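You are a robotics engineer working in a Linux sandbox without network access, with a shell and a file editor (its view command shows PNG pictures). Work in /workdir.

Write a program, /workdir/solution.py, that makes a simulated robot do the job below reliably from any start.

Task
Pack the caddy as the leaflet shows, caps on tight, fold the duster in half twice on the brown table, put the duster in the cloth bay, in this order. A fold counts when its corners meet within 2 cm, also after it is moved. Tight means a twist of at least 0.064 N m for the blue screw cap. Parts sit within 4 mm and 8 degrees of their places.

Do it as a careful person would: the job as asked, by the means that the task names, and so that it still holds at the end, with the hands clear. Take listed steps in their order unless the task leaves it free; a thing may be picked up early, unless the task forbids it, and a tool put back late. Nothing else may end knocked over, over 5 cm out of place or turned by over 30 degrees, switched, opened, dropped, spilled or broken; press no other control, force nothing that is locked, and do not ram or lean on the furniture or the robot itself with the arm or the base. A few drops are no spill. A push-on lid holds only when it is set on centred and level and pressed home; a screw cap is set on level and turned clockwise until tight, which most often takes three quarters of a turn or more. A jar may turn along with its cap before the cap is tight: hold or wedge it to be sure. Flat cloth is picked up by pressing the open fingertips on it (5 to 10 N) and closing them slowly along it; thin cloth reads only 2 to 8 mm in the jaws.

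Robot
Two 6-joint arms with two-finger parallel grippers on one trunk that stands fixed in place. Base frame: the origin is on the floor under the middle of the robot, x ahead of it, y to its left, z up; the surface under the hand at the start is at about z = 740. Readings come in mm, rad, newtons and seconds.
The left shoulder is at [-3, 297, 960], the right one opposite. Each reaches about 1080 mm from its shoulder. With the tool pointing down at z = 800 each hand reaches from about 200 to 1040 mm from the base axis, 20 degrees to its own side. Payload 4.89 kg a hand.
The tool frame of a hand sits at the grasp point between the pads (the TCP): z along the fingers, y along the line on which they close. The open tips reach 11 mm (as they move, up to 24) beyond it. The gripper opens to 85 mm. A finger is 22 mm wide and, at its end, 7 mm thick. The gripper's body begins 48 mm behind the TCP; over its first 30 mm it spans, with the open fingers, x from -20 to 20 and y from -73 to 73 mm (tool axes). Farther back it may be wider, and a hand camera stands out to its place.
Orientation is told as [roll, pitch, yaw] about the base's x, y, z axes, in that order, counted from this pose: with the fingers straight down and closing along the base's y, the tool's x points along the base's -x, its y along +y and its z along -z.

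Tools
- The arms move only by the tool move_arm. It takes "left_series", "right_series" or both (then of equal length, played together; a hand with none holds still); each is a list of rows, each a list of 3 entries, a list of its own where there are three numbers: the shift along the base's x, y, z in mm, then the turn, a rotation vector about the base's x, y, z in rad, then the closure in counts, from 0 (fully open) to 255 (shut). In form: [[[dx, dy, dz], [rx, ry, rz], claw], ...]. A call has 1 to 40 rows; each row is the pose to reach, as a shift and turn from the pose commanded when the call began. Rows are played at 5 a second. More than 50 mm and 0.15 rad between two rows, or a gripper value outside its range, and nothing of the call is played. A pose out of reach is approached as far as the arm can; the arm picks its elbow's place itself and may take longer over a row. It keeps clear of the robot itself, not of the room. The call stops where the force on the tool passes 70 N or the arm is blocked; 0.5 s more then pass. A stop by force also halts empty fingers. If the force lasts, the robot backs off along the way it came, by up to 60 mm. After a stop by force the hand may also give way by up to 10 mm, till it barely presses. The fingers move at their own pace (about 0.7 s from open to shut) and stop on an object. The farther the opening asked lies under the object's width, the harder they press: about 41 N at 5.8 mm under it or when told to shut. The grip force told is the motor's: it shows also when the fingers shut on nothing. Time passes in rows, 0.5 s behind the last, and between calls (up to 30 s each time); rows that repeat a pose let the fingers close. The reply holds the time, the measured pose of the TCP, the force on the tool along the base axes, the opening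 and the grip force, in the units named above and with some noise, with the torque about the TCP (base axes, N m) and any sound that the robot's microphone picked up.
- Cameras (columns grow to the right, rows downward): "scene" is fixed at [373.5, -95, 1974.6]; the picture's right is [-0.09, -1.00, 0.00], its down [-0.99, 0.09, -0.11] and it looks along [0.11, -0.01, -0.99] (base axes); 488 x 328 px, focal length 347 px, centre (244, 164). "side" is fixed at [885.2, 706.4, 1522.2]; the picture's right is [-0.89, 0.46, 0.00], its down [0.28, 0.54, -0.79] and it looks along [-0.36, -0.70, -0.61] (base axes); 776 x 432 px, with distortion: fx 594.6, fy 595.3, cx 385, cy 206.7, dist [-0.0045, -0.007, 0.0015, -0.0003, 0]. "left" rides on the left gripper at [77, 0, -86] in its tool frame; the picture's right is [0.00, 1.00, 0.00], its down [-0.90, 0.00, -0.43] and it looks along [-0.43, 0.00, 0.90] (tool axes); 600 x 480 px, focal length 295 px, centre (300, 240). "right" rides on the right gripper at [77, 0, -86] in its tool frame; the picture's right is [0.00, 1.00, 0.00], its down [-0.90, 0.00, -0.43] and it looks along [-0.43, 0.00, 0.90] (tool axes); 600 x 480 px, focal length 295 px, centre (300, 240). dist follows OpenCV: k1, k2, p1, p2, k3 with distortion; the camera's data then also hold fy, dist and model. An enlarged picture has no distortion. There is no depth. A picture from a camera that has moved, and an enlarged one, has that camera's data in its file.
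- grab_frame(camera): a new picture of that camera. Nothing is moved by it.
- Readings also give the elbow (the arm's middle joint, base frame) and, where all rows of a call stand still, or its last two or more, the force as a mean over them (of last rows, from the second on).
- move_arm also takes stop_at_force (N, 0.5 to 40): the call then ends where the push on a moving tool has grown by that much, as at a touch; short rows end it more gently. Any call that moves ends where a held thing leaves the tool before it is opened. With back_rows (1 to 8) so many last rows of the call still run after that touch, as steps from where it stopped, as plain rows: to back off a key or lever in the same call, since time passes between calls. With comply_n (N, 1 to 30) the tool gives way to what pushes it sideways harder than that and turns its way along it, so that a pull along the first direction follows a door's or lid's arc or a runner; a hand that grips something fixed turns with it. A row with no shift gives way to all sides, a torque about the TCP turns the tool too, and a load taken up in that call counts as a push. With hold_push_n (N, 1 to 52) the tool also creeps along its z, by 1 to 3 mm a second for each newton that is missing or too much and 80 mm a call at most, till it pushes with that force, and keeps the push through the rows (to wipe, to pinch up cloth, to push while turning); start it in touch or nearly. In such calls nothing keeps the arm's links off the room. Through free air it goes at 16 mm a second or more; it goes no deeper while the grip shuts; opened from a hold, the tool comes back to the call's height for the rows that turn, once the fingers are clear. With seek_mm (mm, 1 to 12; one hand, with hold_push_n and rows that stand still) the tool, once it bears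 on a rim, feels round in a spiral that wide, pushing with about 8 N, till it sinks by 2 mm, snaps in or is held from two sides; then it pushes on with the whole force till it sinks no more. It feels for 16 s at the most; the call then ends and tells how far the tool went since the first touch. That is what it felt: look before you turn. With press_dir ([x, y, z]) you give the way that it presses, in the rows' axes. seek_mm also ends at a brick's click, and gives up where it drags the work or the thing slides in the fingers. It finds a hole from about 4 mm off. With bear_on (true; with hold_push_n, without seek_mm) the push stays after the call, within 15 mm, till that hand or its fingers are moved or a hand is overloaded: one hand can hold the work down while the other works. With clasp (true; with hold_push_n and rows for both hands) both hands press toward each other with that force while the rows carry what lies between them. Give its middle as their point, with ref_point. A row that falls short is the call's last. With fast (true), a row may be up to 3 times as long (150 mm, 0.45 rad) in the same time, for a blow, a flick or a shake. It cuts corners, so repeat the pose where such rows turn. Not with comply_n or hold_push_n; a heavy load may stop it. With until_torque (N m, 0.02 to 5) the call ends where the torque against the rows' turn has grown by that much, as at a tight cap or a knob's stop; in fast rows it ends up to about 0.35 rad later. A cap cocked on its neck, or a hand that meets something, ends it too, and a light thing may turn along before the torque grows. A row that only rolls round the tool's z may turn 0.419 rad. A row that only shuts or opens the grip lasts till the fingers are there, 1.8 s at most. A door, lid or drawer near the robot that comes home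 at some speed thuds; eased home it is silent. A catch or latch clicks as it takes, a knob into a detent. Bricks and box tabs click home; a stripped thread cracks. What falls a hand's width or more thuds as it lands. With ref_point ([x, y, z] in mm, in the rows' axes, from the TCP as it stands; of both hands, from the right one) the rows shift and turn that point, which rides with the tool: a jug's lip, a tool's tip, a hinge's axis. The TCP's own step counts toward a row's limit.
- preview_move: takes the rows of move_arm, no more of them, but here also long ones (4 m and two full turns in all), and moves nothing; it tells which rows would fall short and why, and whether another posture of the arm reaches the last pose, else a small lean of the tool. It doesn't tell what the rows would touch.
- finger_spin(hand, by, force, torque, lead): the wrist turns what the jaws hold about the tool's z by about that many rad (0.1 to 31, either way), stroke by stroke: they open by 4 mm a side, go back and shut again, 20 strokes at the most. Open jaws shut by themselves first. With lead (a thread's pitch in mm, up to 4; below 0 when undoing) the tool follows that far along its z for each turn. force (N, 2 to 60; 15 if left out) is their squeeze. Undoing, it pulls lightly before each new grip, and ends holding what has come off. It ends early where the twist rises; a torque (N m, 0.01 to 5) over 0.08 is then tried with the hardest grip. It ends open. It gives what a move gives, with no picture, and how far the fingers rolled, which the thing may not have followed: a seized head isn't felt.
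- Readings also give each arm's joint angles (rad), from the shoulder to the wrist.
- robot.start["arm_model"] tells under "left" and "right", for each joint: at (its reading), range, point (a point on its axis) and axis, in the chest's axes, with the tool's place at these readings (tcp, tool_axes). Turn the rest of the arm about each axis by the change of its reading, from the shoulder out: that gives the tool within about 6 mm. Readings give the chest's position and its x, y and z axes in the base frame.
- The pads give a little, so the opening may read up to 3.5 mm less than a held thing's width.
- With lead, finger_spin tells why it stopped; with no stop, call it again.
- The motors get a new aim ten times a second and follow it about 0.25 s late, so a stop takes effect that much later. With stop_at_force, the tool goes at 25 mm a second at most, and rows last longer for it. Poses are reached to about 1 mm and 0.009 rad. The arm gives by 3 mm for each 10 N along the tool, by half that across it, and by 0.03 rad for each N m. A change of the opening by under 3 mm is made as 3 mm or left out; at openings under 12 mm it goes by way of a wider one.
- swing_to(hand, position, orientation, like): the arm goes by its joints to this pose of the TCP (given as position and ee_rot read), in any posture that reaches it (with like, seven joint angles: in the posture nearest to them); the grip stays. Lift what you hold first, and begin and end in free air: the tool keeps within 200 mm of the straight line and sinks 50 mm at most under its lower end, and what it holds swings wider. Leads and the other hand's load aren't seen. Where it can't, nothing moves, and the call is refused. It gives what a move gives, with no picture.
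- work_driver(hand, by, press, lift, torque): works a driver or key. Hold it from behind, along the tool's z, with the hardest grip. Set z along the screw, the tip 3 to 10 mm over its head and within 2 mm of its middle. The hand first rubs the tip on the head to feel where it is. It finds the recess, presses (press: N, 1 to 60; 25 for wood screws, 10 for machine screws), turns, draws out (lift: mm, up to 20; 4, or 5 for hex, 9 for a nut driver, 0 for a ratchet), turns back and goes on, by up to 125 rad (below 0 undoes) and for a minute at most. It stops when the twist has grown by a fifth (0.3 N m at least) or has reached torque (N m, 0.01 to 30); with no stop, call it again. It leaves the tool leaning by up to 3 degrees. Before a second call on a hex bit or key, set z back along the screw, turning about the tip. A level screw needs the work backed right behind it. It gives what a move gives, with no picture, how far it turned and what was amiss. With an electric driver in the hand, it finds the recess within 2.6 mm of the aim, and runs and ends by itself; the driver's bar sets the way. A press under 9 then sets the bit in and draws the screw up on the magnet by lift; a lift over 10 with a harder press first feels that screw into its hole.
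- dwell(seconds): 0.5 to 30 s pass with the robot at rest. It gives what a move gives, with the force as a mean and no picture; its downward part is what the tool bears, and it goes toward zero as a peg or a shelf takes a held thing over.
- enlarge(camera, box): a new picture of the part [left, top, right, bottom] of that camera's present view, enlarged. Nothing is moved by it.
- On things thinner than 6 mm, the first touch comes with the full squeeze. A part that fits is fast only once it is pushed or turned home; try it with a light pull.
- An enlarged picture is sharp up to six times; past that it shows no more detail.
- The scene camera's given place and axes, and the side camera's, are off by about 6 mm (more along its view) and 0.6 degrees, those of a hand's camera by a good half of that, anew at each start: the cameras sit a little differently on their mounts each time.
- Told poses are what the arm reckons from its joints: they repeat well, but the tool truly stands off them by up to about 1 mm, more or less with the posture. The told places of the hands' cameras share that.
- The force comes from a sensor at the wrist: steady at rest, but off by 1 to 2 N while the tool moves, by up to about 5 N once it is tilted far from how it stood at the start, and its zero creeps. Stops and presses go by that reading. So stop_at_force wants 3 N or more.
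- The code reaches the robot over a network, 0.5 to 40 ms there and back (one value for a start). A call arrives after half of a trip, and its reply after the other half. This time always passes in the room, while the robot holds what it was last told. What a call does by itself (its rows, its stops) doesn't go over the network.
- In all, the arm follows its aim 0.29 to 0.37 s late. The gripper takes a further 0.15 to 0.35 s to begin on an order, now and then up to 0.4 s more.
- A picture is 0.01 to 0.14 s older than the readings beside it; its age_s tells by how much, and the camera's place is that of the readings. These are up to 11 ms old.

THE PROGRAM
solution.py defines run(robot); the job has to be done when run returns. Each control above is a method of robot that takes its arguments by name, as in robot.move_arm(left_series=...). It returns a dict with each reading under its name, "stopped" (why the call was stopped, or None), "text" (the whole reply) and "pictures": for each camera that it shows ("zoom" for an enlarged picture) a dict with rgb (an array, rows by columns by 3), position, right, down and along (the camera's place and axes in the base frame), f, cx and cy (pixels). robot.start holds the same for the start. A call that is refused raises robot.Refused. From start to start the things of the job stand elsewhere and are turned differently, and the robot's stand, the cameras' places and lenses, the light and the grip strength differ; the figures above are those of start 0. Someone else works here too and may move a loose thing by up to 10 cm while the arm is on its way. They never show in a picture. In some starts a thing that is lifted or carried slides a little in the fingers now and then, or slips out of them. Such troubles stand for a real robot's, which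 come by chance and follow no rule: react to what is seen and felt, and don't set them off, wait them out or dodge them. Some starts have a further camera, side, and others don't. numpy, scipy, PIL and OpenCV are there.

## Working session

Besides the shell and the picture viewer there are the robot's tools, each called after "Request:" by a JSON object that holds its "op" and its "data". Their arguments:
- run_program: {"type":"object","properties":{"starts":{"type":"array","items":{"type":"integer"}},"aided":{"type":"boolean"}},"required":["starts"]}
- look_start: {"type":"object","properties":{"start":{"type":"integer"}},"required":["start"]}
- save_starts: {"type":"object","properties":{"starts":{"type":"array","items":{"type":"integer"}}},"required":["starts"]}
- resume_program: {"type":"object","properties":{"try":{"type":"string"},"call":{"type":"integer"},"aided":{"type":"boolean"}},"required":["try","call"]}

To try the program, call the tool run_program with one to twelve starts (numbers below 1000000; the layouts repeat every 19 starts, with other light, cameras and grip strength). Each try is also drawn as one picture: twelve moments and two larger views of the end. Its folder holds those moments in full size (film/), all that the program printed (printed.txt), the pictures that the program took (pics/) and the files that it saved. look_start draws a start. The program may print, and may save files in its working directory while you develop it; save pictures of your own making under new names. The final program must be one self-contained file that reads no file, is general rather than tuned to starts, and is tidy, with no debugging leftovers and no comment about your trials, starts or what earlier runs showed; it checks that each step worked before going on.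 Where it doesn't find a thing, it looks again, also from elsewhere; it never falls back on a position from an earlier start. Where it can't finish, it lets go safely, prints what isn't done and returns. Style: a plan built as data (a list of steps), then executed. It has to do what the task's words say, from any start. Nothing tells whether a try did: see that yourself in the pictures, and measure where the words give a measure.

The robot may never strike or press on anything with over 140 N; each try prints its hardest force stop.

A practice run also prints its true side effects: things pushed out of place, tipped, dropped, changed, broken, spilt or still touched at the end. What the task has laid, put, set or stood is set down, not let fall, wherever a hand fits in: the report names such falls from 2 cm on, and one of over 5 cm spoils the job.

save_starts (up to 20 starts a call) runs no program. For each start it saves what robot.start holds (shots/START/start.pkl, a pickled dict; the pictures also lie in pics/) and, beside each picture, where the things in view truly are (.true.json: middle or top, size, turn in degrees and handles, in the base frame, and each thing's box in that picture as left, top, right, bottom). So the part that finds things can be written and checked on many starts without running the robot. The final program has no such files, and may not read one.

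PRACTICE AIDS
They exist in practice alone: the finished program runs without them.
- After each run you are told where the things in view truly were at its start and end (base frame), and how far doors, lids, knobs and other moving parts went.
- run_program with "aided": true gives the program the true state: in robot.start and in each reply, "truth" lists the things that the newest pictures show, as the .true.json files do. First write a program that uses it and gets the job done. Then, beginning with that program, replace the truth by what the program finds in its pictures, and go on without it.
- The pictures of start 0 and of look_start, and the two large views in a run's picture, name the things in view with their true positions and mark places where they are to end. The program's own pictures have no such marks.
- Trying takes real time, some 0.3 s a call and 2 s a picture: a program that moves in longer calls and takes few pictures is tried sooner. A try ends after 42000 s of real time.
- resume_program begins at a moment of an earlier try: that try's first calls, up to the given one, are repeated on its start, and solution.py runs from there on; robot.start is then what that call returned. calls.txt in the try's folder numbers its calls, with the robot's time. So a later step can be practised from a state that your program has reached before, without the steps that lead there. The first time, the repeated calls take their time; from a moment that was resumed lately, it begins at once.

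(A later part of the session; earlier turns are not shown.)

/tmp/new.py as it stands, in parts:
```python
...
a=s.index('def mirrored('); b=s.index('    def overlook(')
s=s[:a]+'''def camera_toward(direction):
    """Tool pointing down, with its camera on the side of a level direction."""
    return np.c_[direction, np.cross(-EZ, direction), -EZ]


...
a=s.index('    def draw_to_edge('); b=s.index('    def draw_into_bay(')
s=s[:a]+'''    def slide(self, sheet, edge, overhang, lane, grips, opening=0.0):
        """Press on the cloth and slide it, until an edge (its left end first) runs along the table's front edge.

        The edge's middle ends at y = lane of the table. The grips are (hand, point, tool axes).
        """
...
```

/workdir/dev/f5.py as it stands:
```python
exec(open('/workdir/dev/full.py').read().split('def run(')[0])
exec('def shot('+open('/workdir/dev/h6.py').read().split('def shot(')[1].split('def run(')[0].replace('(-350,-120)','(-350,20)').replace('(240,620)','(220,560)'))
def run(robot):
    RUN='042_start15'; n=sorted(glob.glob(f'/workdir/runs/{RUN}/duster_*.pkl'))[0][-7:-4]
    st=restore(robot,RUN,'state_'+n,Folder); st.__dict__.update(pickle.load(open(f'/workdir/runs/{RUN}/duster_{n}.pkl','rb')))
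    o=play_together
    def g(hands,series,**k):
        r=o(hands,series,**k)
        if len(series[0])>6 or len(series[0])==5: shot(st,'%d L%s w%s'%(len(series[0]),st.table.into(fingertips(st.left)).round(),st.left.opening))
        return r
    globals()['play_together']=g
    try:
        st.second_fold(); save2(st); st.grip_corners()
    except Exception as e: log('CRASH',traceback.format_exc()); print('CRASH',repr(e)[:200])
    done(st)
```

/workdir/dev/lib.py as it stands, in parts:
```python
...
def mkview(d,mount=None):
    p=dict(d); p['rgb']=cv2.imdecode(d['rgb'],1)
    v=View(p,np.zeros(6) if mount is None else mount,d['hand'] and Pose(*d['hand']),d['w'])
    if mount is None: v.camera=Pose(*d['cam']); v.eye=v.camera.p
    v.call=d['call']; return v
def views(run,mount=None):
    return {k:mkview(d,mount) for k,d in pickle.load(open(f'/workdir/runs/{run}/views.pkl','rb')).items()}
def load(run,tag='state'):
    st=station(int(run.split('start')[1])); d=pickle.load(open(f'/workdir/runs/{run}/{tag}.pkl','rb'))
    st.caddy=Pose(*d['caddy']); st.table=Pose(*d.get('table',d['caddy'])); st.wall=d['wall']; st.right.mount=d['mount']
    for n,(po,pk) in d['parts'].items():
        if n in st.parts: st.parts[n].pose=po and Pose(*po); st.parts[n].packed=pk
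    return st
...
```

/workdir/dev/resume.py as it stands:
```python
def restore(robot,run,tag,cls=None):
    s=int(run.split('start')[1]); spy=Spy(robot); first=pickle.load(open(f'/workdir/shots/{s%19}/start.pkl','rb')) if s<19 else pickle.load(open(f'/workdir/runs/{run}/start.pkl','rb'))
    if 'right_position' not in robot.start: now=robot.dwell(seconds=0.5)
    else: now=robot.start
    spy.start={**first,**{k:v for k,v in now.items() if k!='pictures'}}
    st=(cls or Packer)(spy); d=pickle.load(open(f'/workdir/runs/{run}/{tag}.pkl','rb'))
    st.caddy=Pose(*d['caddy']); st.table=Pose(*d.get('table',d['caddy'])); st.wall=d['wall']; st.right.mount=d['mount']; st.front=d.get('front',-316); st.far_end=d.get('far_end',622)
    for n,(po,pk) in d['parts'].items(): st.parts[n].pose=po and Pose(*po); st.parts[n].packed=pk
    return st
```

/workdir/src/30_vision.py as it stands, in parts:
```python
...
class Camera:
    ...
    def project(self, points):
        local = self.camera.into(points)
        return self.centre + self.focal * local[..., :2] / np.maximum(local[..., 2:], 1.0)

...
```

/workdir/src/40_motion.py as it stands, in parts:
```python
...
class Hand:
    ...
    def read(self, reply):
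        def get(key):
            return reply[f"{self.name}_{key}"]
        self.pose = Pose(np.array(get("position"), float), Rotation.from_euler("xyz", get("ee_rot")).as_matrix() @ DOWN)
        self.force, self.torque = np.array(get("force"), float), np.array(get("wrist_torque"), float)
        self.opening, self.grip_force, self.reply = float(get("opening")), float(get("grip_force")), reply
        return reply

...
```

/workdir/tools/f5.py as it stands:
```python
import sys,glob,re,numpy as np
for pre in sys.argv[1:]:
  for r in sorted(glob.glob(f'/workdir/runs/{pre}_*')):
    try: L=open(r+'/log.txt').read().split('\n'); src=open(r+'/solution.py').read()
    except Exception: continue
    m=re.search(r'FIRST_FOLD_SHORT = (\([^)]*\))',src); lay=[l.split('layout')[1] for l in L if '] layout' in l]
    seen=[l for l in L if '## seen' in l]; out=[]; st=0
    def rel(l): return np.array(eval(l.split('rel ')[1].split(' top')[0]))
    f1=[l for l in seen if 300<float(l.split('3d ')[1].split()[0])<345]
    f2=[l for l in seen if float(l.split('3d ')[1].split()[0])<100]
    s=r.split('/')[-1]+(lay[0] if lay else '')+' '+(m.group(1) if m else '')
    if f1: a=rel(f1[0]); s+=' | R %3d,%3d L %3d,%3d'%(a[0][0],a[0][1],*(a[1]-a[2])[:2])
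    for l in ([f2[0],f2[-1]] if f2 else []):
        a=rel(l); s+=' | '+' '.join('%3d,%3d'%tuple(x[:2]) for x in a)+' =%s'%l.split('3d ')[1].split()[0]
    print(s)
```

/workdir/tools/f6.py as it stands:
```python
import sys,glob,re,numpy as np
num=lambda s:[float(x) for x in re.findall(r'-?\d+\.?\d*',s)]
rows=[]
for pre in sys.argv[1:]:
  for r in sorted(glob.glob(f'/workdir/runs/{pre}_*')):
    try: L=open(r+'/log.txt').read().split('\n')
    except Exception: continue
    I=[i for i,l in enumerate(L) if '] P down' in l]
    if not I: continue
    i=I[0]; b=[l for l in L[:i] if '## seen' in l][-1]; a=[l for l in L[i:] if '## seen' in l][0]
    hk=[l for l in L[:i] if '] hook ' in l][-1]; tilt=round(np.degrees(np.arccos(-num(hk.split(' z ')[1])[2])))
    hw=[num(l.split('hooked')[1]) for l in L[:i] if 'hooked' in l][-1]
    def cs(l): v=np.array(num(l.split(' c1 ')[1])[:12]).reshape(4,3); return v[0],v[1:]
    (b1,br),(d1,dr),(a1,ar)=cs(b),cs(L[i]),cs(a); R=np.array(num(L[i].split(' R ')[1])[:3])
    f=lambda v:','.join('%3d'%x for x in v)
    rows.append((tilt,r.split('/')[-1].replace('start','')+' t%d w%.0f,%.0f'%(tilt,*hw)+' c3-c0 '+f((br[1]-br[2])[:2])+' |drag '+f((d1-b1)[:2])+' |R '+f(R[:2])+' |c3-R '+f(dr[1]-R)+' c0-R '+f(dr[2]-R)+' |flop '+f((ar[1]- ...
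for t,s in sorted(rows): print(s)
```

```bash
cd /workdir; python tools/f5.py 062 | sed 's/ {} (39.5, 60.5)//'; python tools/f6.py 062 | cut -c1-125; grep -h "P towed" runs/062_*/log.txt | sed 's/.*rel //; s/ w .*//'; grep -c . runs/062_start59/film/* 2>/dev/null | head -0; python - <<'E'
exec(open('/workdir/dev/lib.py').read())
ims=[]
for s in (59,73,40,64):
    V=pickle.load(open(f'/workdir/runs/062_start{s}/views.pkl','rb')); v=mkview(V[max(V)]); c=np.array(V[max(V)]['corners']); u=v.project(c.mean(0)+(-80,80,0)).astype(int)
    ims.append(cv2.resize(cv2.getRectSubPix(v.rgb,(240,240),tuple(map(float,u))),(300,300)))
cv2.imwrite('/workdir/view/a.png',np.hstack(ims)[...,::-1])
E
```

```text
062_start40 2 | R   0, -2 L   1, -8 |   3, -2  -5, -1   6,  4 =14 |   3, -1  -5, -1   8, -3 =14
062_start41 3 | R  -1,  0 L   3, -7 |   1, -2   0,  6   6,  3 =8 |  -1, -3   4,  5   1, -3 =9
062_start45 7 | R  -1, -1 L   0, -8 |   6, -1  11, -4  12,  0 =12 |   9,  1  12, -6  11, -5 =13
062_start48 10 | R  -2, -1 L   0, -7 |   6, -2  11,  0  14,  3 =14 |  11,  0  13, -5  13, -4 =14
062_start54 16 | R  -8,  6 L   1, -5 |   0, -7  -2, -7   5, -9 =11 |  -1, -6   9,-10   5,-14 =15
062_start57 0 | R  -1,  0 L   1, -7 |   2, -4   1,  0   7,  2 =8 |   0, -4   2,  0   1, -3 =5
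062_start58 1 | R   0,  2 L   1, -8 |   0, -4   6,  8   9,  4 =15 |   2, -3  11,  3   9, -1 =11
062_start59 2 | R  -2,  0 L   2, -6 |   0, -3  -1,  3   6, -2 =12 |   2, -2  -3,  0   2, -9 =11
062_start64 7 | R   0, -3 L  -1, -9 |   6,  0  -6, -1   4,  0 =18 |   9,  0   7, -2  17, -3 =17
062_start67 10 | R  -3,  0 L   1, -7 |   3, -5   9, -1  12, -5 =13 |   4, -4  11, -8   9,-10 =14
062_start73 16 | R  -2,  0 L   2, -6 |   1, -3 -15, -8  -9,-12 =21 |   2, -4  -5,-10   0,-18 =19
062_start79 3 | R  -3,  0 L   2, -6 |   1, -5  11,  3  11, -3 =13 |   2, -5  13, -1  11, -5 =13
062_40 t30 w3,3 c3-c0   8,  2 |drag  -8,  0 |R -12, 35 |c3-R  -6,-26, 22 c0-R   7,-24, 21 |flop  13,-10  11, -7 |end   3, -2 
062_45 t30 w4,2 c3-c0   8,  1 |drag  -9,  1 |R -11, 32 |c3-R  -9,-26, 22 c0-R   6,-21, 19 |flop  31,-10  17,-11 |end   6, -1 
062_48 t30 w4,2 c3-c0   7,  1 |drag -16, -3 |R -10, 36 |c3-R  -9,-26, 22 c0-R   4,-22, 19 |flop  30,-10  20,-11 |end   6, -2 
062_54 t30 w8,2 c3-c0   4,  2 |drag -10,  1 |R -20, 28 |c3-R  -4,-23, 19 c0-R   6,-20, 18 |flop  22,-12  19,-17 |end   0, -7 
062_59 t30 w3,2 c3-c0   7,  2 |drag -15,  0 |R  -7, 34 |c3-R  -7,-24, 20 c0-R   4,-23, 20 |flop  13, -7   9,-13 |end   0, -3 
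062_64 t30 w3,2 c3-c0   9,  0 |drag -12,  1 |R  -8, 36 |c3-R -13,-29, 23 c0-R   3,-24, 20 |flop  15, -8   9,-12 |end   6,  0 
062_67 t30 w3,2 c3-c0   7,  1 |drag -12, -1 |R -11, 32 |c3-R  -7,-25, 21 c0-R   4,-24, 20 |flop  27, -8  19,-13 |end   3, -5 
062_73 t30 w3,2 c3-c0   7,  3 |drag -11,  1 |R -15, 32 |c3-R  -5,-24, 19 c0-R   6,-22, 19 |flop   5,-16   0,-22 |end   1, -3 
062_58 t40 w6,2 c3-c0   9,  2 |drag  -6,  2 |R -12, 33 |c3-R  -7,-22, 19 c0-R   7,-20, 18 |flop  25, -3  14, -9 |end   0, -4 
062_41 t50 w7,2 c3-c0   6,  4 |drag  -8, -1 |R -13, 35 |c3-R  -5,-22, 18 c0-R   6,-23, 19 |flop  18, -7  13, -9 |end   1, -2 
062_57 t50 w3,2 c3-c0   7,  1 |drag  -2,  2 |R -13, 31 |c3-R  -5,-24, 19 c0-R   7,-22, 19 |flop  19, -7  13, -7 |end   2, -4 
062_79 t50 w8,2 c3-c0   5,  3 |drag  -1,  1 |R -17, 32 |c3-R  -4,-23, 18 c0-R   8,-21, 18 |flop  32, -6  20,-14 |end   1, -5 
(-1,0,6) (-2,-2,1) (-2,-6,17) 3d 18 R (-2,0,-25)
(-2,-2,3) (0,7,7) (-2,3,11) 3d 12 R (-2,0,-20)
(0,-1,10) (-2,-5,17) (-3,-7,19) 3d 20 R (-3,-7,-21)
(-1,0,12) (-2,-3,20) (-3,-3,25) 3d 25 R (-1,1,-13)
(-3,-7,2) (-3,-7,14) (-6,-14,17) 3d 23 R (-4,-9,-23)
(-2,-5,3) (-2,0,5) (-3,-1,11) 3d 11 R (-1,0,-23)
(-2,-4,3) (0,6,12) (-2,2,16) 3d 16 R (-1,-1,-22)
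(-2,-3,4) (-2,-1,1) (-7,-14,11) 3d 19 R (-3,-4,-24)
(0,1,11) (-1,0,17) (-2,-3,30) 3d 30 R (0,3,-12)
(-1,-4,7) (-2,-4,17) (-5,-10,21) 3d 24 R (-2,-1,-19)
(-2,-2,3) (-3,-6,8) (-7,-16,21) 3d 27 R (-4,-7,-24)
(-2,-7,2) (0,0,15) (-3,-4,19) 3d 20 R (-1,-2,-15)
```

View /workdir/view/a.png

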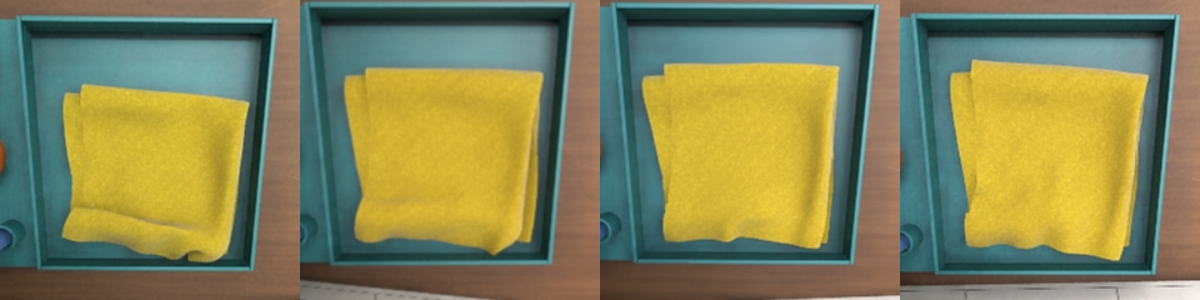

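```bash
cd /workdir; ls; wc -l src/*.py; cat mk.sh mk2.sh
```

```text
dev
mk.sh
mk2.sh
pics
runs
shots
solution.py
src
start0
tools
view
   129 src/10_base.py
   203 src/20_shapes.py
   270 src/30_vision.py
   192 src/40_motion.py
   318 src/50_station.py
   512 src/60_packing.py
   459 src/70_duster.py
    66 src/90_plan.py
  2149 total
#!/bin/bash
# dev build: mk.sh <entry>
cd /workdir; cat src/[1-9]*.py dev/hooks.py dev/tr.py dev/resume.py dev/$1.py > solution.py; mkdir -p /tmp/ld; cd /tmp/ld; python -c "import runpy; runpy.run_path('/workdir/solution.py')['run']; print('loads')"
#!/bin/bash
# resume build: mk2.sh run state lo hi [entry]
cd /workdir; echo "$1 $2 $3 $4" > dev/where; cat src/[1-9]*.py dev/hooks.py dev/tr.py dev/resume.py dev/full.py dev/${5:-r1}.py > solution.py; mkdir -p /tmp/ld; cd /tmp/ld; python -c "import runpy; g=runpy.run_path('/workdir/solution.py'); print('loads',[p[0] for p in g['PLAN'][$3:$4]])"
```

```bash
cd /workdir; cat src/70_duster.py
```

```text
# -------------------------------------------------------------------------------------- duster

SIDE = 323.0       # of the open duster
PRESS = 7.0        # of the fingertips on the cloth
OVERHANG = 19.5    # the duster's near edge is slid this far over the table's, so that a finger gets under its corners
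LAST_OVERHANG = 24.0  # likewise with four layers, some of which end short of the others
HOOK_BITE = 25.0   # this much of a corner lies on the lower finger
CLOTH_FELT = 1.2   # jaws that are told to shut read more than this with cloth in them
LAY_TILT = 50.0    # of the tool, when it lays a corner down from the side
FIRST_FOLD_SHORT = (39.5, 60.5)  # the left and the right pinch open this far short of the near edge, as the hem unrolls
SECOND_FOLD_END = (-12.0, 8.5, 13.0)  # where the held corners are let go, from their places; they drop forward and outward
MID_ARC = 20                     # of the second fold's 32 poses: from this one the far end shows
TOW_HEIGHT = 70.0                # of the held corners on their way to the bay
TOW_END = (42.0, -68.0, 14.0)    # where they are let go, from the middle of the bay's floor


@dataclass
class Sheet:
    """The duster as seen from above: its outline on the table, and its four outermost corners."""
    view: View
    outline: np.ndarray
    near_left: np.ndarray
    near_right: np.ndarray
    far_right: np.ndarray
    far_left: np.ndarray

    @classmethod
    def of(cls, view, outline, table):
        yaw = (cv2.minAreaRect(table.into(outline)[:, :2].astype(np.float32))[2] + 45) % 90 - 45
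        frame, corners = Pose(table.p, table.R @ turn(EZ * math.radians(yaw))), []
        for signs in ((-1, 1, 1), (-1, -1, 1), (1, -1, 1), (1, 1, 1)):
            points = frame.into(outline) * signs
            tip = points[np.argmax(points.sum(axis=1))]  # a picture rounds it off, so take the two edges beside it
            corners.append(frame.out(points[np.linalg.norm(points - tip, axis=1) < 20].max(axis=0) * signs))
        return cls(view, outline, *corners)

    @property
    def corners(self):
        return np.array([self.near_left, self.near_right, self.far_right, self.far_left])

    @property
    def middle(self):
        return self.corners.mean(axis=0)

    @property
    def ahead(self):
        return (self.far_left + self.far_right - self.near_left - self.near_right) / 2

    @property
    def leftward(self):
        return (self.far_left + self.near_left - self.far_right - self.near_right) / 2

    def measures(self, depth, width):
        """Whether it is about so deep and wide."""
        return abs(norm(self.ahead) - depth) < 28 and abs(norm(self.leftward) - width) < 28

    def edge(self, point, outward):
        """Where a finger's track through a point leaves the cloth."""
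        offsets = self.outline - point
        on_track = np.abs(offsets @ np.cross(EZ, outward)) < PAD_HALF_WIDTH
        return point + outward * (offsets[on_track] @ outward).max()

    def misfit(self, view):
        """The share of the outline at which a picture shows bare table inside it, or cloth outside it."""
        inward = 14 * unit(self.middle - self.outline)
        inside, outside = self.outline + inward, self.outline - inward
        seen = view.sees(inside) & view.sees(outside)
        wrong = view.shows("brown", inside) | view.shows("yellow", outside) & view.shows("yellow", outside + 25 * EZ)
        return wrong[seen].sum() / max(seen.sum(), 100)


def area_of(outline):
    return cv2.contourArea(outline[:, :2].astype(np.float32))


def play_together(hands, series, **options):
    reply = hands[0].robot.move_arm(**{hand.name + "_series": rows for hand, rows in zip(hands, series)}, **options)
    for hand in hands:
        hand.read(reply)
    return reply["stopped"]


def together(hands, paths, **options):
    """Take one hand or both along paths of equal length, 40 poses at most."""
    stopped = play_together(hands, [hand.rows(path) for hand, path in zip(hands, paths)], **options)
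    if stopped and "left the tool" in stopped:  # the cloth has dropped off a finger: go on from the nearest pose
        first = int(np.argmin([norm(pose.p - hands[0].pose.p) for pose in paths[0]]))
        stopped = play_together(hands, [hand.rows(path[first:]) for hand, path in zip(hands, paths)], **options)
    if stopped or any(norm((hand.pose.p - path[-1].p)[:2]) > 12 for hand, path in zip(hands, paths)):
        raise Failed(f"the hands did not get there: {stopped or 'out of reach'}")


def shift_together(hands, shift, step, rest=0):
    count = max(1, math.ceil(1.5 * norm(shift) / step))
    shares = np.r_[smooth(np.arange(1, count + 1) / count), np.ones(rest)]
    together(hands, [[hand.pose.shifted(s * shift) for s in shares] for hand in hands])


def camera_toward(direction):
    """Tool pointing down, with its camera on the side of a level direction."""
    return np.c_[direction, np.cross(-EZ, direction), -EZ]


def on_pad(point, R, opening):
    """The tool's pose with the tip of the pad of its lower finger at a point."""
    return Pose(point - R @ (0, -math.copysign(opening / 2, R[2, 1]), finger_reach(opening)), R)


def fingertips(hand):
    return hand.pose.out(EZ * finger_reach(hand.opening))


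def move_upper_fingers(hands, tips, tools, openings):
    """Take the jaws through their openings, keeping the lower pads where they are."""
    play_together(hands, [[hand.rows([on_pad(tip, R, max(w, 4))])[0][:2] + [hand.counts(w)] for w in widths]
                          for hand, tip, R, widths in zip(hands, tips, tools, openings)])
    for hand, widths in zip(hands, openings):
        hand.claw = hand.counts(widths[-1])


def check_cloth_held(hands):
    if min(hand.opening for hand in hands) < CLOTH_FELT:
        raise Failed("the duster is not in the jaws")


class Folder(Packer):
    """Folds the duster and lays it in the cloth bay.

    A pressed duster slides on the table with all its layers. So it is slid to where the hands can
    get at it: first square to the table, then twice with its loose corners over the front edge.
    """

    def __init__(self, robot):
        super().__init__(robot)
        self.hands = [self.left, self.right]
        self.duster_at = None  # where the duster's middle should be by now

    @property
    def bay(self):
        return self.caddy @ Pose(CADDY.BAY)

    @property
    def lane(self):
        """The table's y at which both hands have the same room, kept clear of the caddy and of the table's end."""
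        return float(np.clip(self.table.into((self.table.p[0] + self.front, 0, 0))[1], 360, self.far_end - 160))

    # ---- looking

    def duster_outline(self, view, height):
        """The outline of the largest yellow thing on the table in a picture, taken to be so high, or None."""
        mask = cv2.morphologyEx(view.mask("yellow").astype(np.uint8), cv2.MORPH_OPEN, np.ones((3, 3), np.uint8))
        mask = cv2.morphologyEx(mask, cv2.MORPH_CLOSE, np.ones((5, 5), np.uint8))
        outlines = [view.on_level(contour[:, 0] + 0.5, self.table_z + height) - EZ * height
                    for contour in cv2.findContours(mask, cv2.RETR_EXTERNAL, cv2.CHAIN_APPROX_NONE)[0]]
        return max((x for x in outlines if area_of(x) > 70 ** 2 and self.on_table(x.mean(axis=0), 0)), key=area_of, default=None)

    def spot_duster(self):
        """The duster's rough place from the camera overhead, or else the middle of the table's free part."""
        outline = self.duster_outline(View(self.robot.grab_frame(camera="scene")["pictures"]["scene"]), 1.0)
        if outline is None:
            return self.table.out((self.front + 0.75 * SIDE, (CADDY.HALF_Y + self.far_end) / 2, 0))
        return (outline.min(axis=0) + outline.max(axis=0)) / 2

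    def overlook(self, points):
        """Poses of the right hand, the nearest first, from which its camera sees all these points."""
        middle, poses = points.mean(axis=0), []
        for height, back, yaw, lean in itertools.product(range(260, 480, 30), range(-120, 121, 30), (0, 35, -35), (8, 20, -5)):
            R = self.table.R @ tool_axes(yaw, lean)
            pose = Pose(middle + EZ * height + back * unit(R[:, 0] * (1, 1, 0)), R)
            view = self.right.view_from(pose)
            if view.sees(points).all():
                poses.append((height + 0.8 * norm((view.eye - middle)[:2]) + abs(yaw), pose))
        poses = [pose for _, pose in sorted(poses, key=lambda option: option[0])]
        return [pose for pose, room in zip(poses, self.clearance(self.right, poses, 85.0)) if room > 15] if poses else []

    def find_duster(self, depth, width, height):
        """Measure the duster from above, expecting it to be so deep, wide and high. Looks again from elsewhere if need be."""
        for margin in (35, 50, 70, 20, 5, 100):
            if self.duster_at is None:
                self.duster_at = self.spot_duster()
            u, v = depth / 2 + margin, width / 2 + margin
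            ring = [(-u, -v, 0), (u, -v, 0), (u, v, 0), (-u, v, 0)]
            border = stack([line(a, b, 12) for a, b in zip(ring, ring[1:] + ring[:1])])[0]
            poses = self.overlook(Pose(self.duster_at, self.table.R).out(border))
            if not poses:
                continue
            self.travel(poses[0], opening=85, rest=3)
            view = self.right.look()
            outline = self.duster_outline(view, height)
            self.duster_at = None if outline is None else (outline.min(axis=0) + outline.max(axis=0)) / 2
            if outline is not None and view.sees(outline + 4 * unit(outline - self.duster_at) + EZ * height).all():
                return Sheet.of(view, outline, self.table)
        raise Failed("the duster was not found")

    def check_in_place(self, sheet):
        if sheet.misfit(self.right.look()) > 0.3:
            raise Failed("the duster has been moved")

    # ---- sliding

    def touch_down(self, sheet, grips, opening):
        """Press the fingertips on the cloth. The grips are (hand, the point between its tips, tool axes)."""
        hands = [hand for hand, _, _ in grips]
        for hand, point, R in reversed(grips):
            self.travel(Pose(point - R[:, 2] * finger_reach(opening) + EZ * 76, R), opening, hand, rest=0)
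        self.check_in_place(sheet)
        shift_together(hands, -70 * EZ, 25, rest=2)
        for _ in range(3):
            together(hands, [[hand.pose] * 6 for hand in hands], hold_push_n=PRESS, press_dir=[0, 0, -1])
            if min(hand.force[2] for hand in hands) > PRESS - 2:
                break
        return hands

    def two_grips(self, middle, reach):
        """Grips for both hands, so far to either side of a point: the left hand's is the way of reach."""
        return [(hand, middle + side * reach, camera_toward(side * unit(reach))) for hand, side in zip(self.hands, (1, -1))]

    def corner_grip(self, sheet, corner):
        """A grip for the right hand's open jaws, on the diagonal from a corner of the twice folded duster."""
        inward = unit(sheet.middle - corner)
        return [(self.right, corner + 95 * inward + 8 * EZ, camera_toward(np.cross(EZ, inward)))]

    def slide(self, sheet, grips, angle, shift):
        """Press on the cloth, turn it about its middle and shift it, never letting it hang far over the edge."""
        hands = self.touch_down(sheet, grips, 85.0 if len(grips) == 1 else 0.0)
        count, paths = min(39, math.ceil((norm(shift) + 130 * abs(angle)) / 7) + 2), [[] for _ in hands]
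        for share in np.r_[smooth(np.arange(1, count + 1) / count), 1]:
            spin = turn(EZ * angle * share)
            nearest = self.table.into((sheet.corners - sheet.middle) @ spin.T + sheet.middle + share * shift)[:, 0].min()
            aside = self.table.R[:, 0] * max(0.0, self.front - OVERHANG - 7 - nearest)
            for hand, path in zip(hands, paths):
                path.append(hand.pose.turned(spin, sheet.middle).shifted(share * shift + aside))
        together(hands, paths, hold_push_n=PRESS)
        shift_together(hands, 90 * EZ, 25)
        self.duster_at = sheet.middle + shift
        if self.left in hands:
            self.park_left()

    def slide_to_front(self, sheet, grips, edge, overhang, lane):
        """Slide the duster until an edge (its left end first) runs along the table's front edge, its middle at y = lane."""
        if CADDY.floor(self.caddy.into(sheet.middle)) > 0:
            raise Failed("the duster lies on the caddy")
        along = self.table.R.T @ (edge[0] - edge[1])
        angle, goal = math.atan2(along[0], along[1]), self.table.out((self.front - overhang, lane, 0))
        self.slide(sheet, grips, angle, goal - turn(EZ * angle) @ (np.mean(edge, axis=0) - sheet.middle) - sheet.middle)

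    def line_up(self, size, grips_for, overhang, lane, tolerances):
        """Slide the duster until its two near corners overhang as asked, within tolerances. Gives it as seen then."""
        for slack in (1, 1, 1.3, 1.6, 2):
            sheet = self.find_duster(*size)
            if not sheet.measures(*size[:2]):
                raise Failed("the duster does not lie as it should")
            near = self.table.into(sheet.corners[:2])
            if (np.abs(self.front - near[:, 0] - overhang) < slack * np.array(tolerances)).all() and abs(near[:, 1].mean() - lane) < 25:
                return sheet
            self.slide_to_front(sheet, grips_for(sheet), sheet.corners[:2], overhang, lane)
        raise Failed("the duster could not be lined up with the table's edge")

    # ---- the first fold

    def measure_table_end(self):
        sheet = self.find_duster(SIDE + 30, SIDE + 30, 1.0)
        self.far_end = self.table_edge([sheet.view], self.front + np.arange(20.0, 400, 8), np.arange(200.0, 800, 2), 1)

    def pinch(self, sheet, edges, way):
        """Pinch up the cloth at two points of its edge. The inner finger stays put while the outer one pushes the hem in."""
        opening, outside, across = 36.0, 3.0, np.cross(way, EZ)
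        self.touch_down(sheet, [(hand, edge + way * (opening / 2 - outside), camera_toward(side * across))
                                for hand, edge, side in zip(self.hands, edges, (1, -1))], opening)
        claws = np.r_[np.linspace(self.left.claw, 255, 9)[1:], 255, 255]
        rows = [[(way * min(i / 7, 1) * (opening / 2 + 1)).tolist(), [0, 0, 0], int(claw)] for i, claw in enumerate(claws)]
        play_together(self.hands, [rows, rows], hold_push_n=PRESS, press_dir=[0, 0, -1])
        self.left.claw = self.right.claw = 255
        check_cloth_held(self.hands)

    def first_fold(self):
        """Fold the far half onto the near half."""
        hands, inset, height = self.hands, 64.5, 16.0
        sheet = self.line_up((SIDE, SIDE, 1.0), lambda s: self.two_grips(s.middle - 0.42 * s.ahead, 0.33 * s.leftward),
                             -8, self.far_end - SIDE / 2 - 28, (12, 12))
        across = unit(sheet.far_left - sheet.far_right)
        way = np.cross(EZ, across)
        edges = [sheet.edge(point, -way) for point in (sheet.far_left - inset * across, sheet.far_right + inset * across)]
        places = [sheet.edge(point - 4 * across, way)
                  for point in (sheet.near_left - inset * across, sheet.near_right + inset * across)]
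        self.pinch(sheet, edges, way)
        paths = []
        for hand, place, short in zip(hands, places, FIRST_FOLD_SHORT):
            shift = place - way * short + EZ * height - fingertips(hand)
            paths.append([hand.pose.shifted(shift * smooth(t) + EZ * 100 * math.sin(math.pi * t) ** 0.9)
                          for t in np.linspace(0, 1, 24)[1:]])
        together(hands, paths)
        self.left.claw = self.right.claw = Hand.counts(16)
        shift_together(hands, 0 * EZ, 1, rest=4)
        shift_together(hands, 45 * way, 7, rest=1)
        shift_together(hands, 90 * EZ, 35)
        self.duster_at = sheet.middle - sheet.ahead / 4
        self.park_left()
        if not self.find_duster(SIDE / 2, SIDE, 4).measures(SIDE / 2, SIDE):
            raise Failed("the first fold did not come out right")

    # ---- the second fold

    def turn_strip(self):
        """Slide the once folded duster round, so that its left end overhangs the table's front edge."""
        sheet = self.find_duster(SIDE / 2, SIDE, 4)
        if norm(sheet.leftward) > norm(sheet.ahead):
            grips = self.two_grips(sheet.middle, 0.37 * sheet.leftward)
            self.slide_to_front(sheet, grips, (sheet.far_left, sheet.near_left), OVERHANG, self.lane)

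    def hook_poses(self, hand, sheet, rolls=(0,), suits=lambda hand, tip, R: True):
        """Tool axes, opening, and the way of the lower fingertip under a near corner, from the hand's own side."""
        options, inward, outline = [], hand.inward, self.table.into(sheet.outline)
        hem = inward * (inward * outline[outline[:, 0] < self.front + 5, 1]).min()
        for tilt, yaw, lean in itertools.product(range(30, 51, 5), (-20, -10, 0, 5, 10), (0, 5, 10, 15, 25)):
            R, depth = self.table.R @ tool_axes(inward * yaw, lean, inward * tilt), HOOK_BITE * math.cos(math.radians(tilt))
            opening = min(85.0, (depth + 22) / abs(R[2, 1]))
            tool, fingers = on_pad(np.zeros(3), self.table.R.T @ R, opening), finger_points(opening)
            balls = np.vstack([np.c_[fingers, np.zeros(len(fingers))], gripper_balls(opening)])
            for out in range(10, 22):
                if (box_distance(tool.out(balls[:, :3]), (out, -999, -999), (999, 999, depth)) - balls[:, 3]).min() > 1.5:
                    under = HOOK_BITE * math.sin(math.radians(tilt)) + 2
                    tips = self.table.out([(self.front - out, hem + inward * v, z) for v, z in (
                        (-18, 50), (-18, -depth), (under, -depth), (HOOK_BITE + 2, 1.5 + 0.2 * lean))])
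                    options.append((tilt - 2 * out - 1.5 * lean - 0.6 * abs(yaw), R, opening, tips))
                    break
        for (_, R, opening, tips), roll in itertools.product(sorted(options, key=lambda option: -option[0]), rolls):
            R = R @ turn(EZ * inward * math.radians(roll))
            poses = [on_pad(tip, R, opening) for tip in tips] + [on_pad(tips[-1], R, 4)]
            if hand.posture(np.array([pose.p for pose in poses]), np.array([R] * len(poses)))[2].all() and suits(hand, tips[-1], R):
                return R, opening, tips
        raise Failed("the hand cannot get under the duster")

    def hook(self, hand, R, opening, tips):
        """Put one finger under an overhanging corner, and shut the other finger on it."""
        self.travel(on_pad(tips[0], R, opening), opening, hand, rest=0)
        hand.go(on_pad(tips[1], R, opening).raised(self.table_z + 8 - tips[1][2]), step=20)
        if hand.creep(on_pad(tips[1], R, opening).p - hand.pose.p, 4, 8):
            self.front -= 3
            raise Failed("a finger has met the table's edge")
        shares = np.r_[np.linspace(1, 2, 8), np.linspace(2, 3, 7)[1:], 3]
        together([hand], [[on_pad(np.array([np.interp(s, range(4), c) for c in tips.T]), R, opening) for s in shares]])
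        move_upper_fingers([hand], [tips[-1]], [R], [np.r_[np.linspace(opening, 0, 9)[1:], 0, 0]])
        check_cloth_held([hand])

    def roll_over(self, hand, start, R, goal):
        """Poses that carry a corner, held from the side, in an arc to its place, turning it upside down."""
        ahead, roll = self.table.R[:, 0], hand.inward * math.pi * EZ
        mirrored = (np.eye(3) - 2 * np.outer(ahead, ahead)) @ R @ np.diag([1, -1, 1])
        closing = self.table.R @ tool_axes(0, 0, hand.inward * LAY_TILT)[:, 1]
        last = swing(mirrored[:, 1], np.sign(mirrored[:, 1] @ closing) * closing) @ mirrored
        rest, bulge = rotvec(last @ (R @ turn(roll)).T), 100 * EZ + 3 * hand.inward * self.table.R[:, 1]
        return [on_pad(start + (goal - start) * smooth(t) + bulge * math.sin(math.pi * t) ** 0.9,
                       turn(t * rest) @ R @ turn(t * roll), 0) for t in np.linspace(0, 1, 33)[1:]]

    def corner_seen(self, corner):
        """Where the right camera has the cloth's edges near a far right corner: ahead of that point, and beside it."""
        view, (ahead, left, _), steps = self.right.look(), self.table.R.T, np.arange(40.0, -40, -0.5)
        shift = np.zeros(3)
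        for outward, along in ((ahead, left), (-left, -ahead)):
            points = corner + 4 * EZ + np.arange(35.0, 60, 4)[:, None, None] * along + steps[:, None] * outward
            shift += outward * np.median(steps[np.argmax(view.shows("yellow", points), axis=1)])
        return shift

    def second_fold(self):
        """Fold the near half of the strip onto the far half, holding its end from both sides."""
        hands, (ahead, left, _) = self.hands, self.table.R.T
        sheet = self.line_up((SIDE, SIDE / 2, 4), lambda s: self.two_grips(s.middle, -0.37 * s.ahead), OVERHANG, self.lane, (3.5, 3.5))
        ends = {self.left: (sheet.near_left, sheet.far_left), self.right: (sheet.near_right, sheet.far_right)}

        def place(hand, tip):
            near, far = ends[hand]
            offset = (tip - near) * (1, 1, 0)
            return far + offset - 2 * ahead * (offset @ ahead) + self.table.R @ SECOND_FOLD_END

        def suits(hand, tip, R):
            return self.clearance(hand, self.roll_over(hand, tip, R, place(hand, tip)), 4.0).min() > 4

        hooks = {hand: self.hook_poses(hand, sheet, (-180, 0, -170, -160), suits) for hand in hands}
        R, _, (*_, tip) = hooks[self.right]
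        self.travel(self.roll_over(self.right, tip, R, place(self.right, tip))[MID_ARC - 1], opening=0)
        before = self.corner_seen(sheet.far_right)
        for hand in reversed(hands):  # one by one: there is no room between the corners for two open grippers
            self.hook(hand, *hooks[hand])
        goals = [place(hand, fingertips(hand)) for hand in hands]
        goals[0] = goals[1] + unit(goals[0] - goals[1]) * (norm(fingertips(self.left) - fingertips(self.right)) - 9)
        paths = [self.roll_over(hand, fingertips(hand), hand.pose.R, goal) for hand, goal in zip(hands, goals)]
        together(hands, [path[:MID_ARC] + [path[MID_ARC - 1]] for path in paths])
        drag = np.clip(self.corner_seen(sheet.far_right) - before, -25, 8)  # the strip slides as its end is taken up
        goals, shares = [goal + drag for goal in goals], np.minimum(np.arange(1, 99) / 8, 1)
        together(hands, [[pose.shifted(s * drag) for pose, s in zip(path[MID_ARC:] + path[-1:], shares)] for path in paths])
        tools = [path[-1].R for path in paths]
        move_upper_fingers(hands, goals, tools, [(8, 14, 20, 20, 20)] * 2)
        together(hands, [[on_pad(goal + s * (8 * EZ - 45 * hand.inward * left), R, 20) for s in np.linspace(0, 1, 9)[1:]]
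                         for hand, goal, R in zip(hands, goals, tools)])
        shift_together(hands, 90 * EZ, 35)
        self.duster_at = sheet.middle + sheet.ahead / 4
        self.park_left()
        if not self.find_duster(SIDE / 2, SIDE / 2, 4).measures(SIDE / 2, SIDE / 2):
            raise Failed("the second fold did not come out right")

    # ---- into the bay

    def turn_square(self):
        """Slide the folded duster round, so that its loose corners overhang the table's front edge."""
        sheet = self.find_duster(SIDE / 2, SIDE / 2, 4)
        edge = (sheet.near_right, sheet.far_right)
        self.slide_to_front(sheet, self.corner_grip(sheet, sheet.far_right), edge, LAST_OVERHANG, self.lane + 40)

    def tow(self):
        """Draw the duster by its held corners along the bay's diagonal, into the bay's far right corner."""
        hand, bay = self.right, self.bay
        start, end = hand.pose.out(EZ * finger_reach(0)), bay.out(TOW_END)
        controls = np.array([start, bay.out((self.table.into(start)[0] + 10, 75, 0)), end - bay.R @ (160, -160, 0), end])
        t = np.linspace(0, 1, 400)[:, None]
        curve = sum(math.comb(3, i) * t ** i * (1 - t) ** (3 - i) * point for i, point in enumerate(controls))
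        along = np.r_[0, np.cumsum(np.linalg.norm(np.diff(curve, axis=0), axis=1))]
        curve[:, 2] = np.interp(along, (0, 70, along[-1] - 90, along[-1]), (start[2], *[self.table_z + TOW_HEIGHT] * 2, end[2]))
        ends = [bay.R @ tool_axes(yaw, -lean) for lean in range(0, 36, 5) for yaw in (90, 75, 60)]
        room = self.clearance(hand, [on_pad(end, R, 0) for R in ends], 0.0)
        last, poses = ends[int(np.argmax(np.minimum(room, 8)))], []
        for s in smooth(np.linspace(0, 1, 65)[1:]) * along[-1]:
            upright = turn(smooth(min(s / 100, 1)) * rotvec(self.table.R @ DOWN @ hand.pose.R.T)) @ hand.pose.R
            R = turn(smooth(np.clip((s - 40) / (0.6 * along[-1]), 0, 1)) * rotvec(last @ DOWN.T @ self.table.R.T)) @ upright
            poses.append(on_pad(curve[np.searchsorted(along, s - 1e-6)], R, 0))
        together([hand], [poses[:40]])
        together([hand], [poses[40:] + poses[-1:]])

    def stow_duster(self):
        """Take the duster by its four corners, and lay it in the cloth bay."""
        hand = self.right
        if not self.caddy_in_place(self.look_from(*CADDY_VIEWS[0]), self.things()):
            self.find_caddy_again()
        sheet = self.line_up((SIDE / 2, SIDE / 2, 4), lambda s: self.corner_grip(s, s.near_right),
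                             LAST_OVERHANG, self.lane + 40, (15, 3.5))
        self.hook(hand, *self.hook_poses(hand, sheet))
        self.tow()
        hand.set_opening(36)
        hand.go(hand.pose.shifted(self.bay.R @ (10, 0, 25)), step=6)
        hand.go(hand.pose.raised(130))
        self.duster_at = self.bay.p

    def check_bay(self):
        """See that the duster lies within the bay's rim."""
        sheet = self.find_duster(SIDE / 2, SIDE / 2, 10)
        if np.abs(self.bay.into(sheet.outline)[:, :2]).max() > CADDY.HALF_X + 8:
            raise Failed("the duster does not lie within the bay")

    def recover(self):
        """After a step has gone wrong: let go of the cloth, or put down the part that is held, and get clear."""
        if self.table is None:
            return
        if not self.held:
            for hand in self.hands:
                hand.set_opening(max(hand.opening, 20.0))
            self.park_left()
        super().recover()
```

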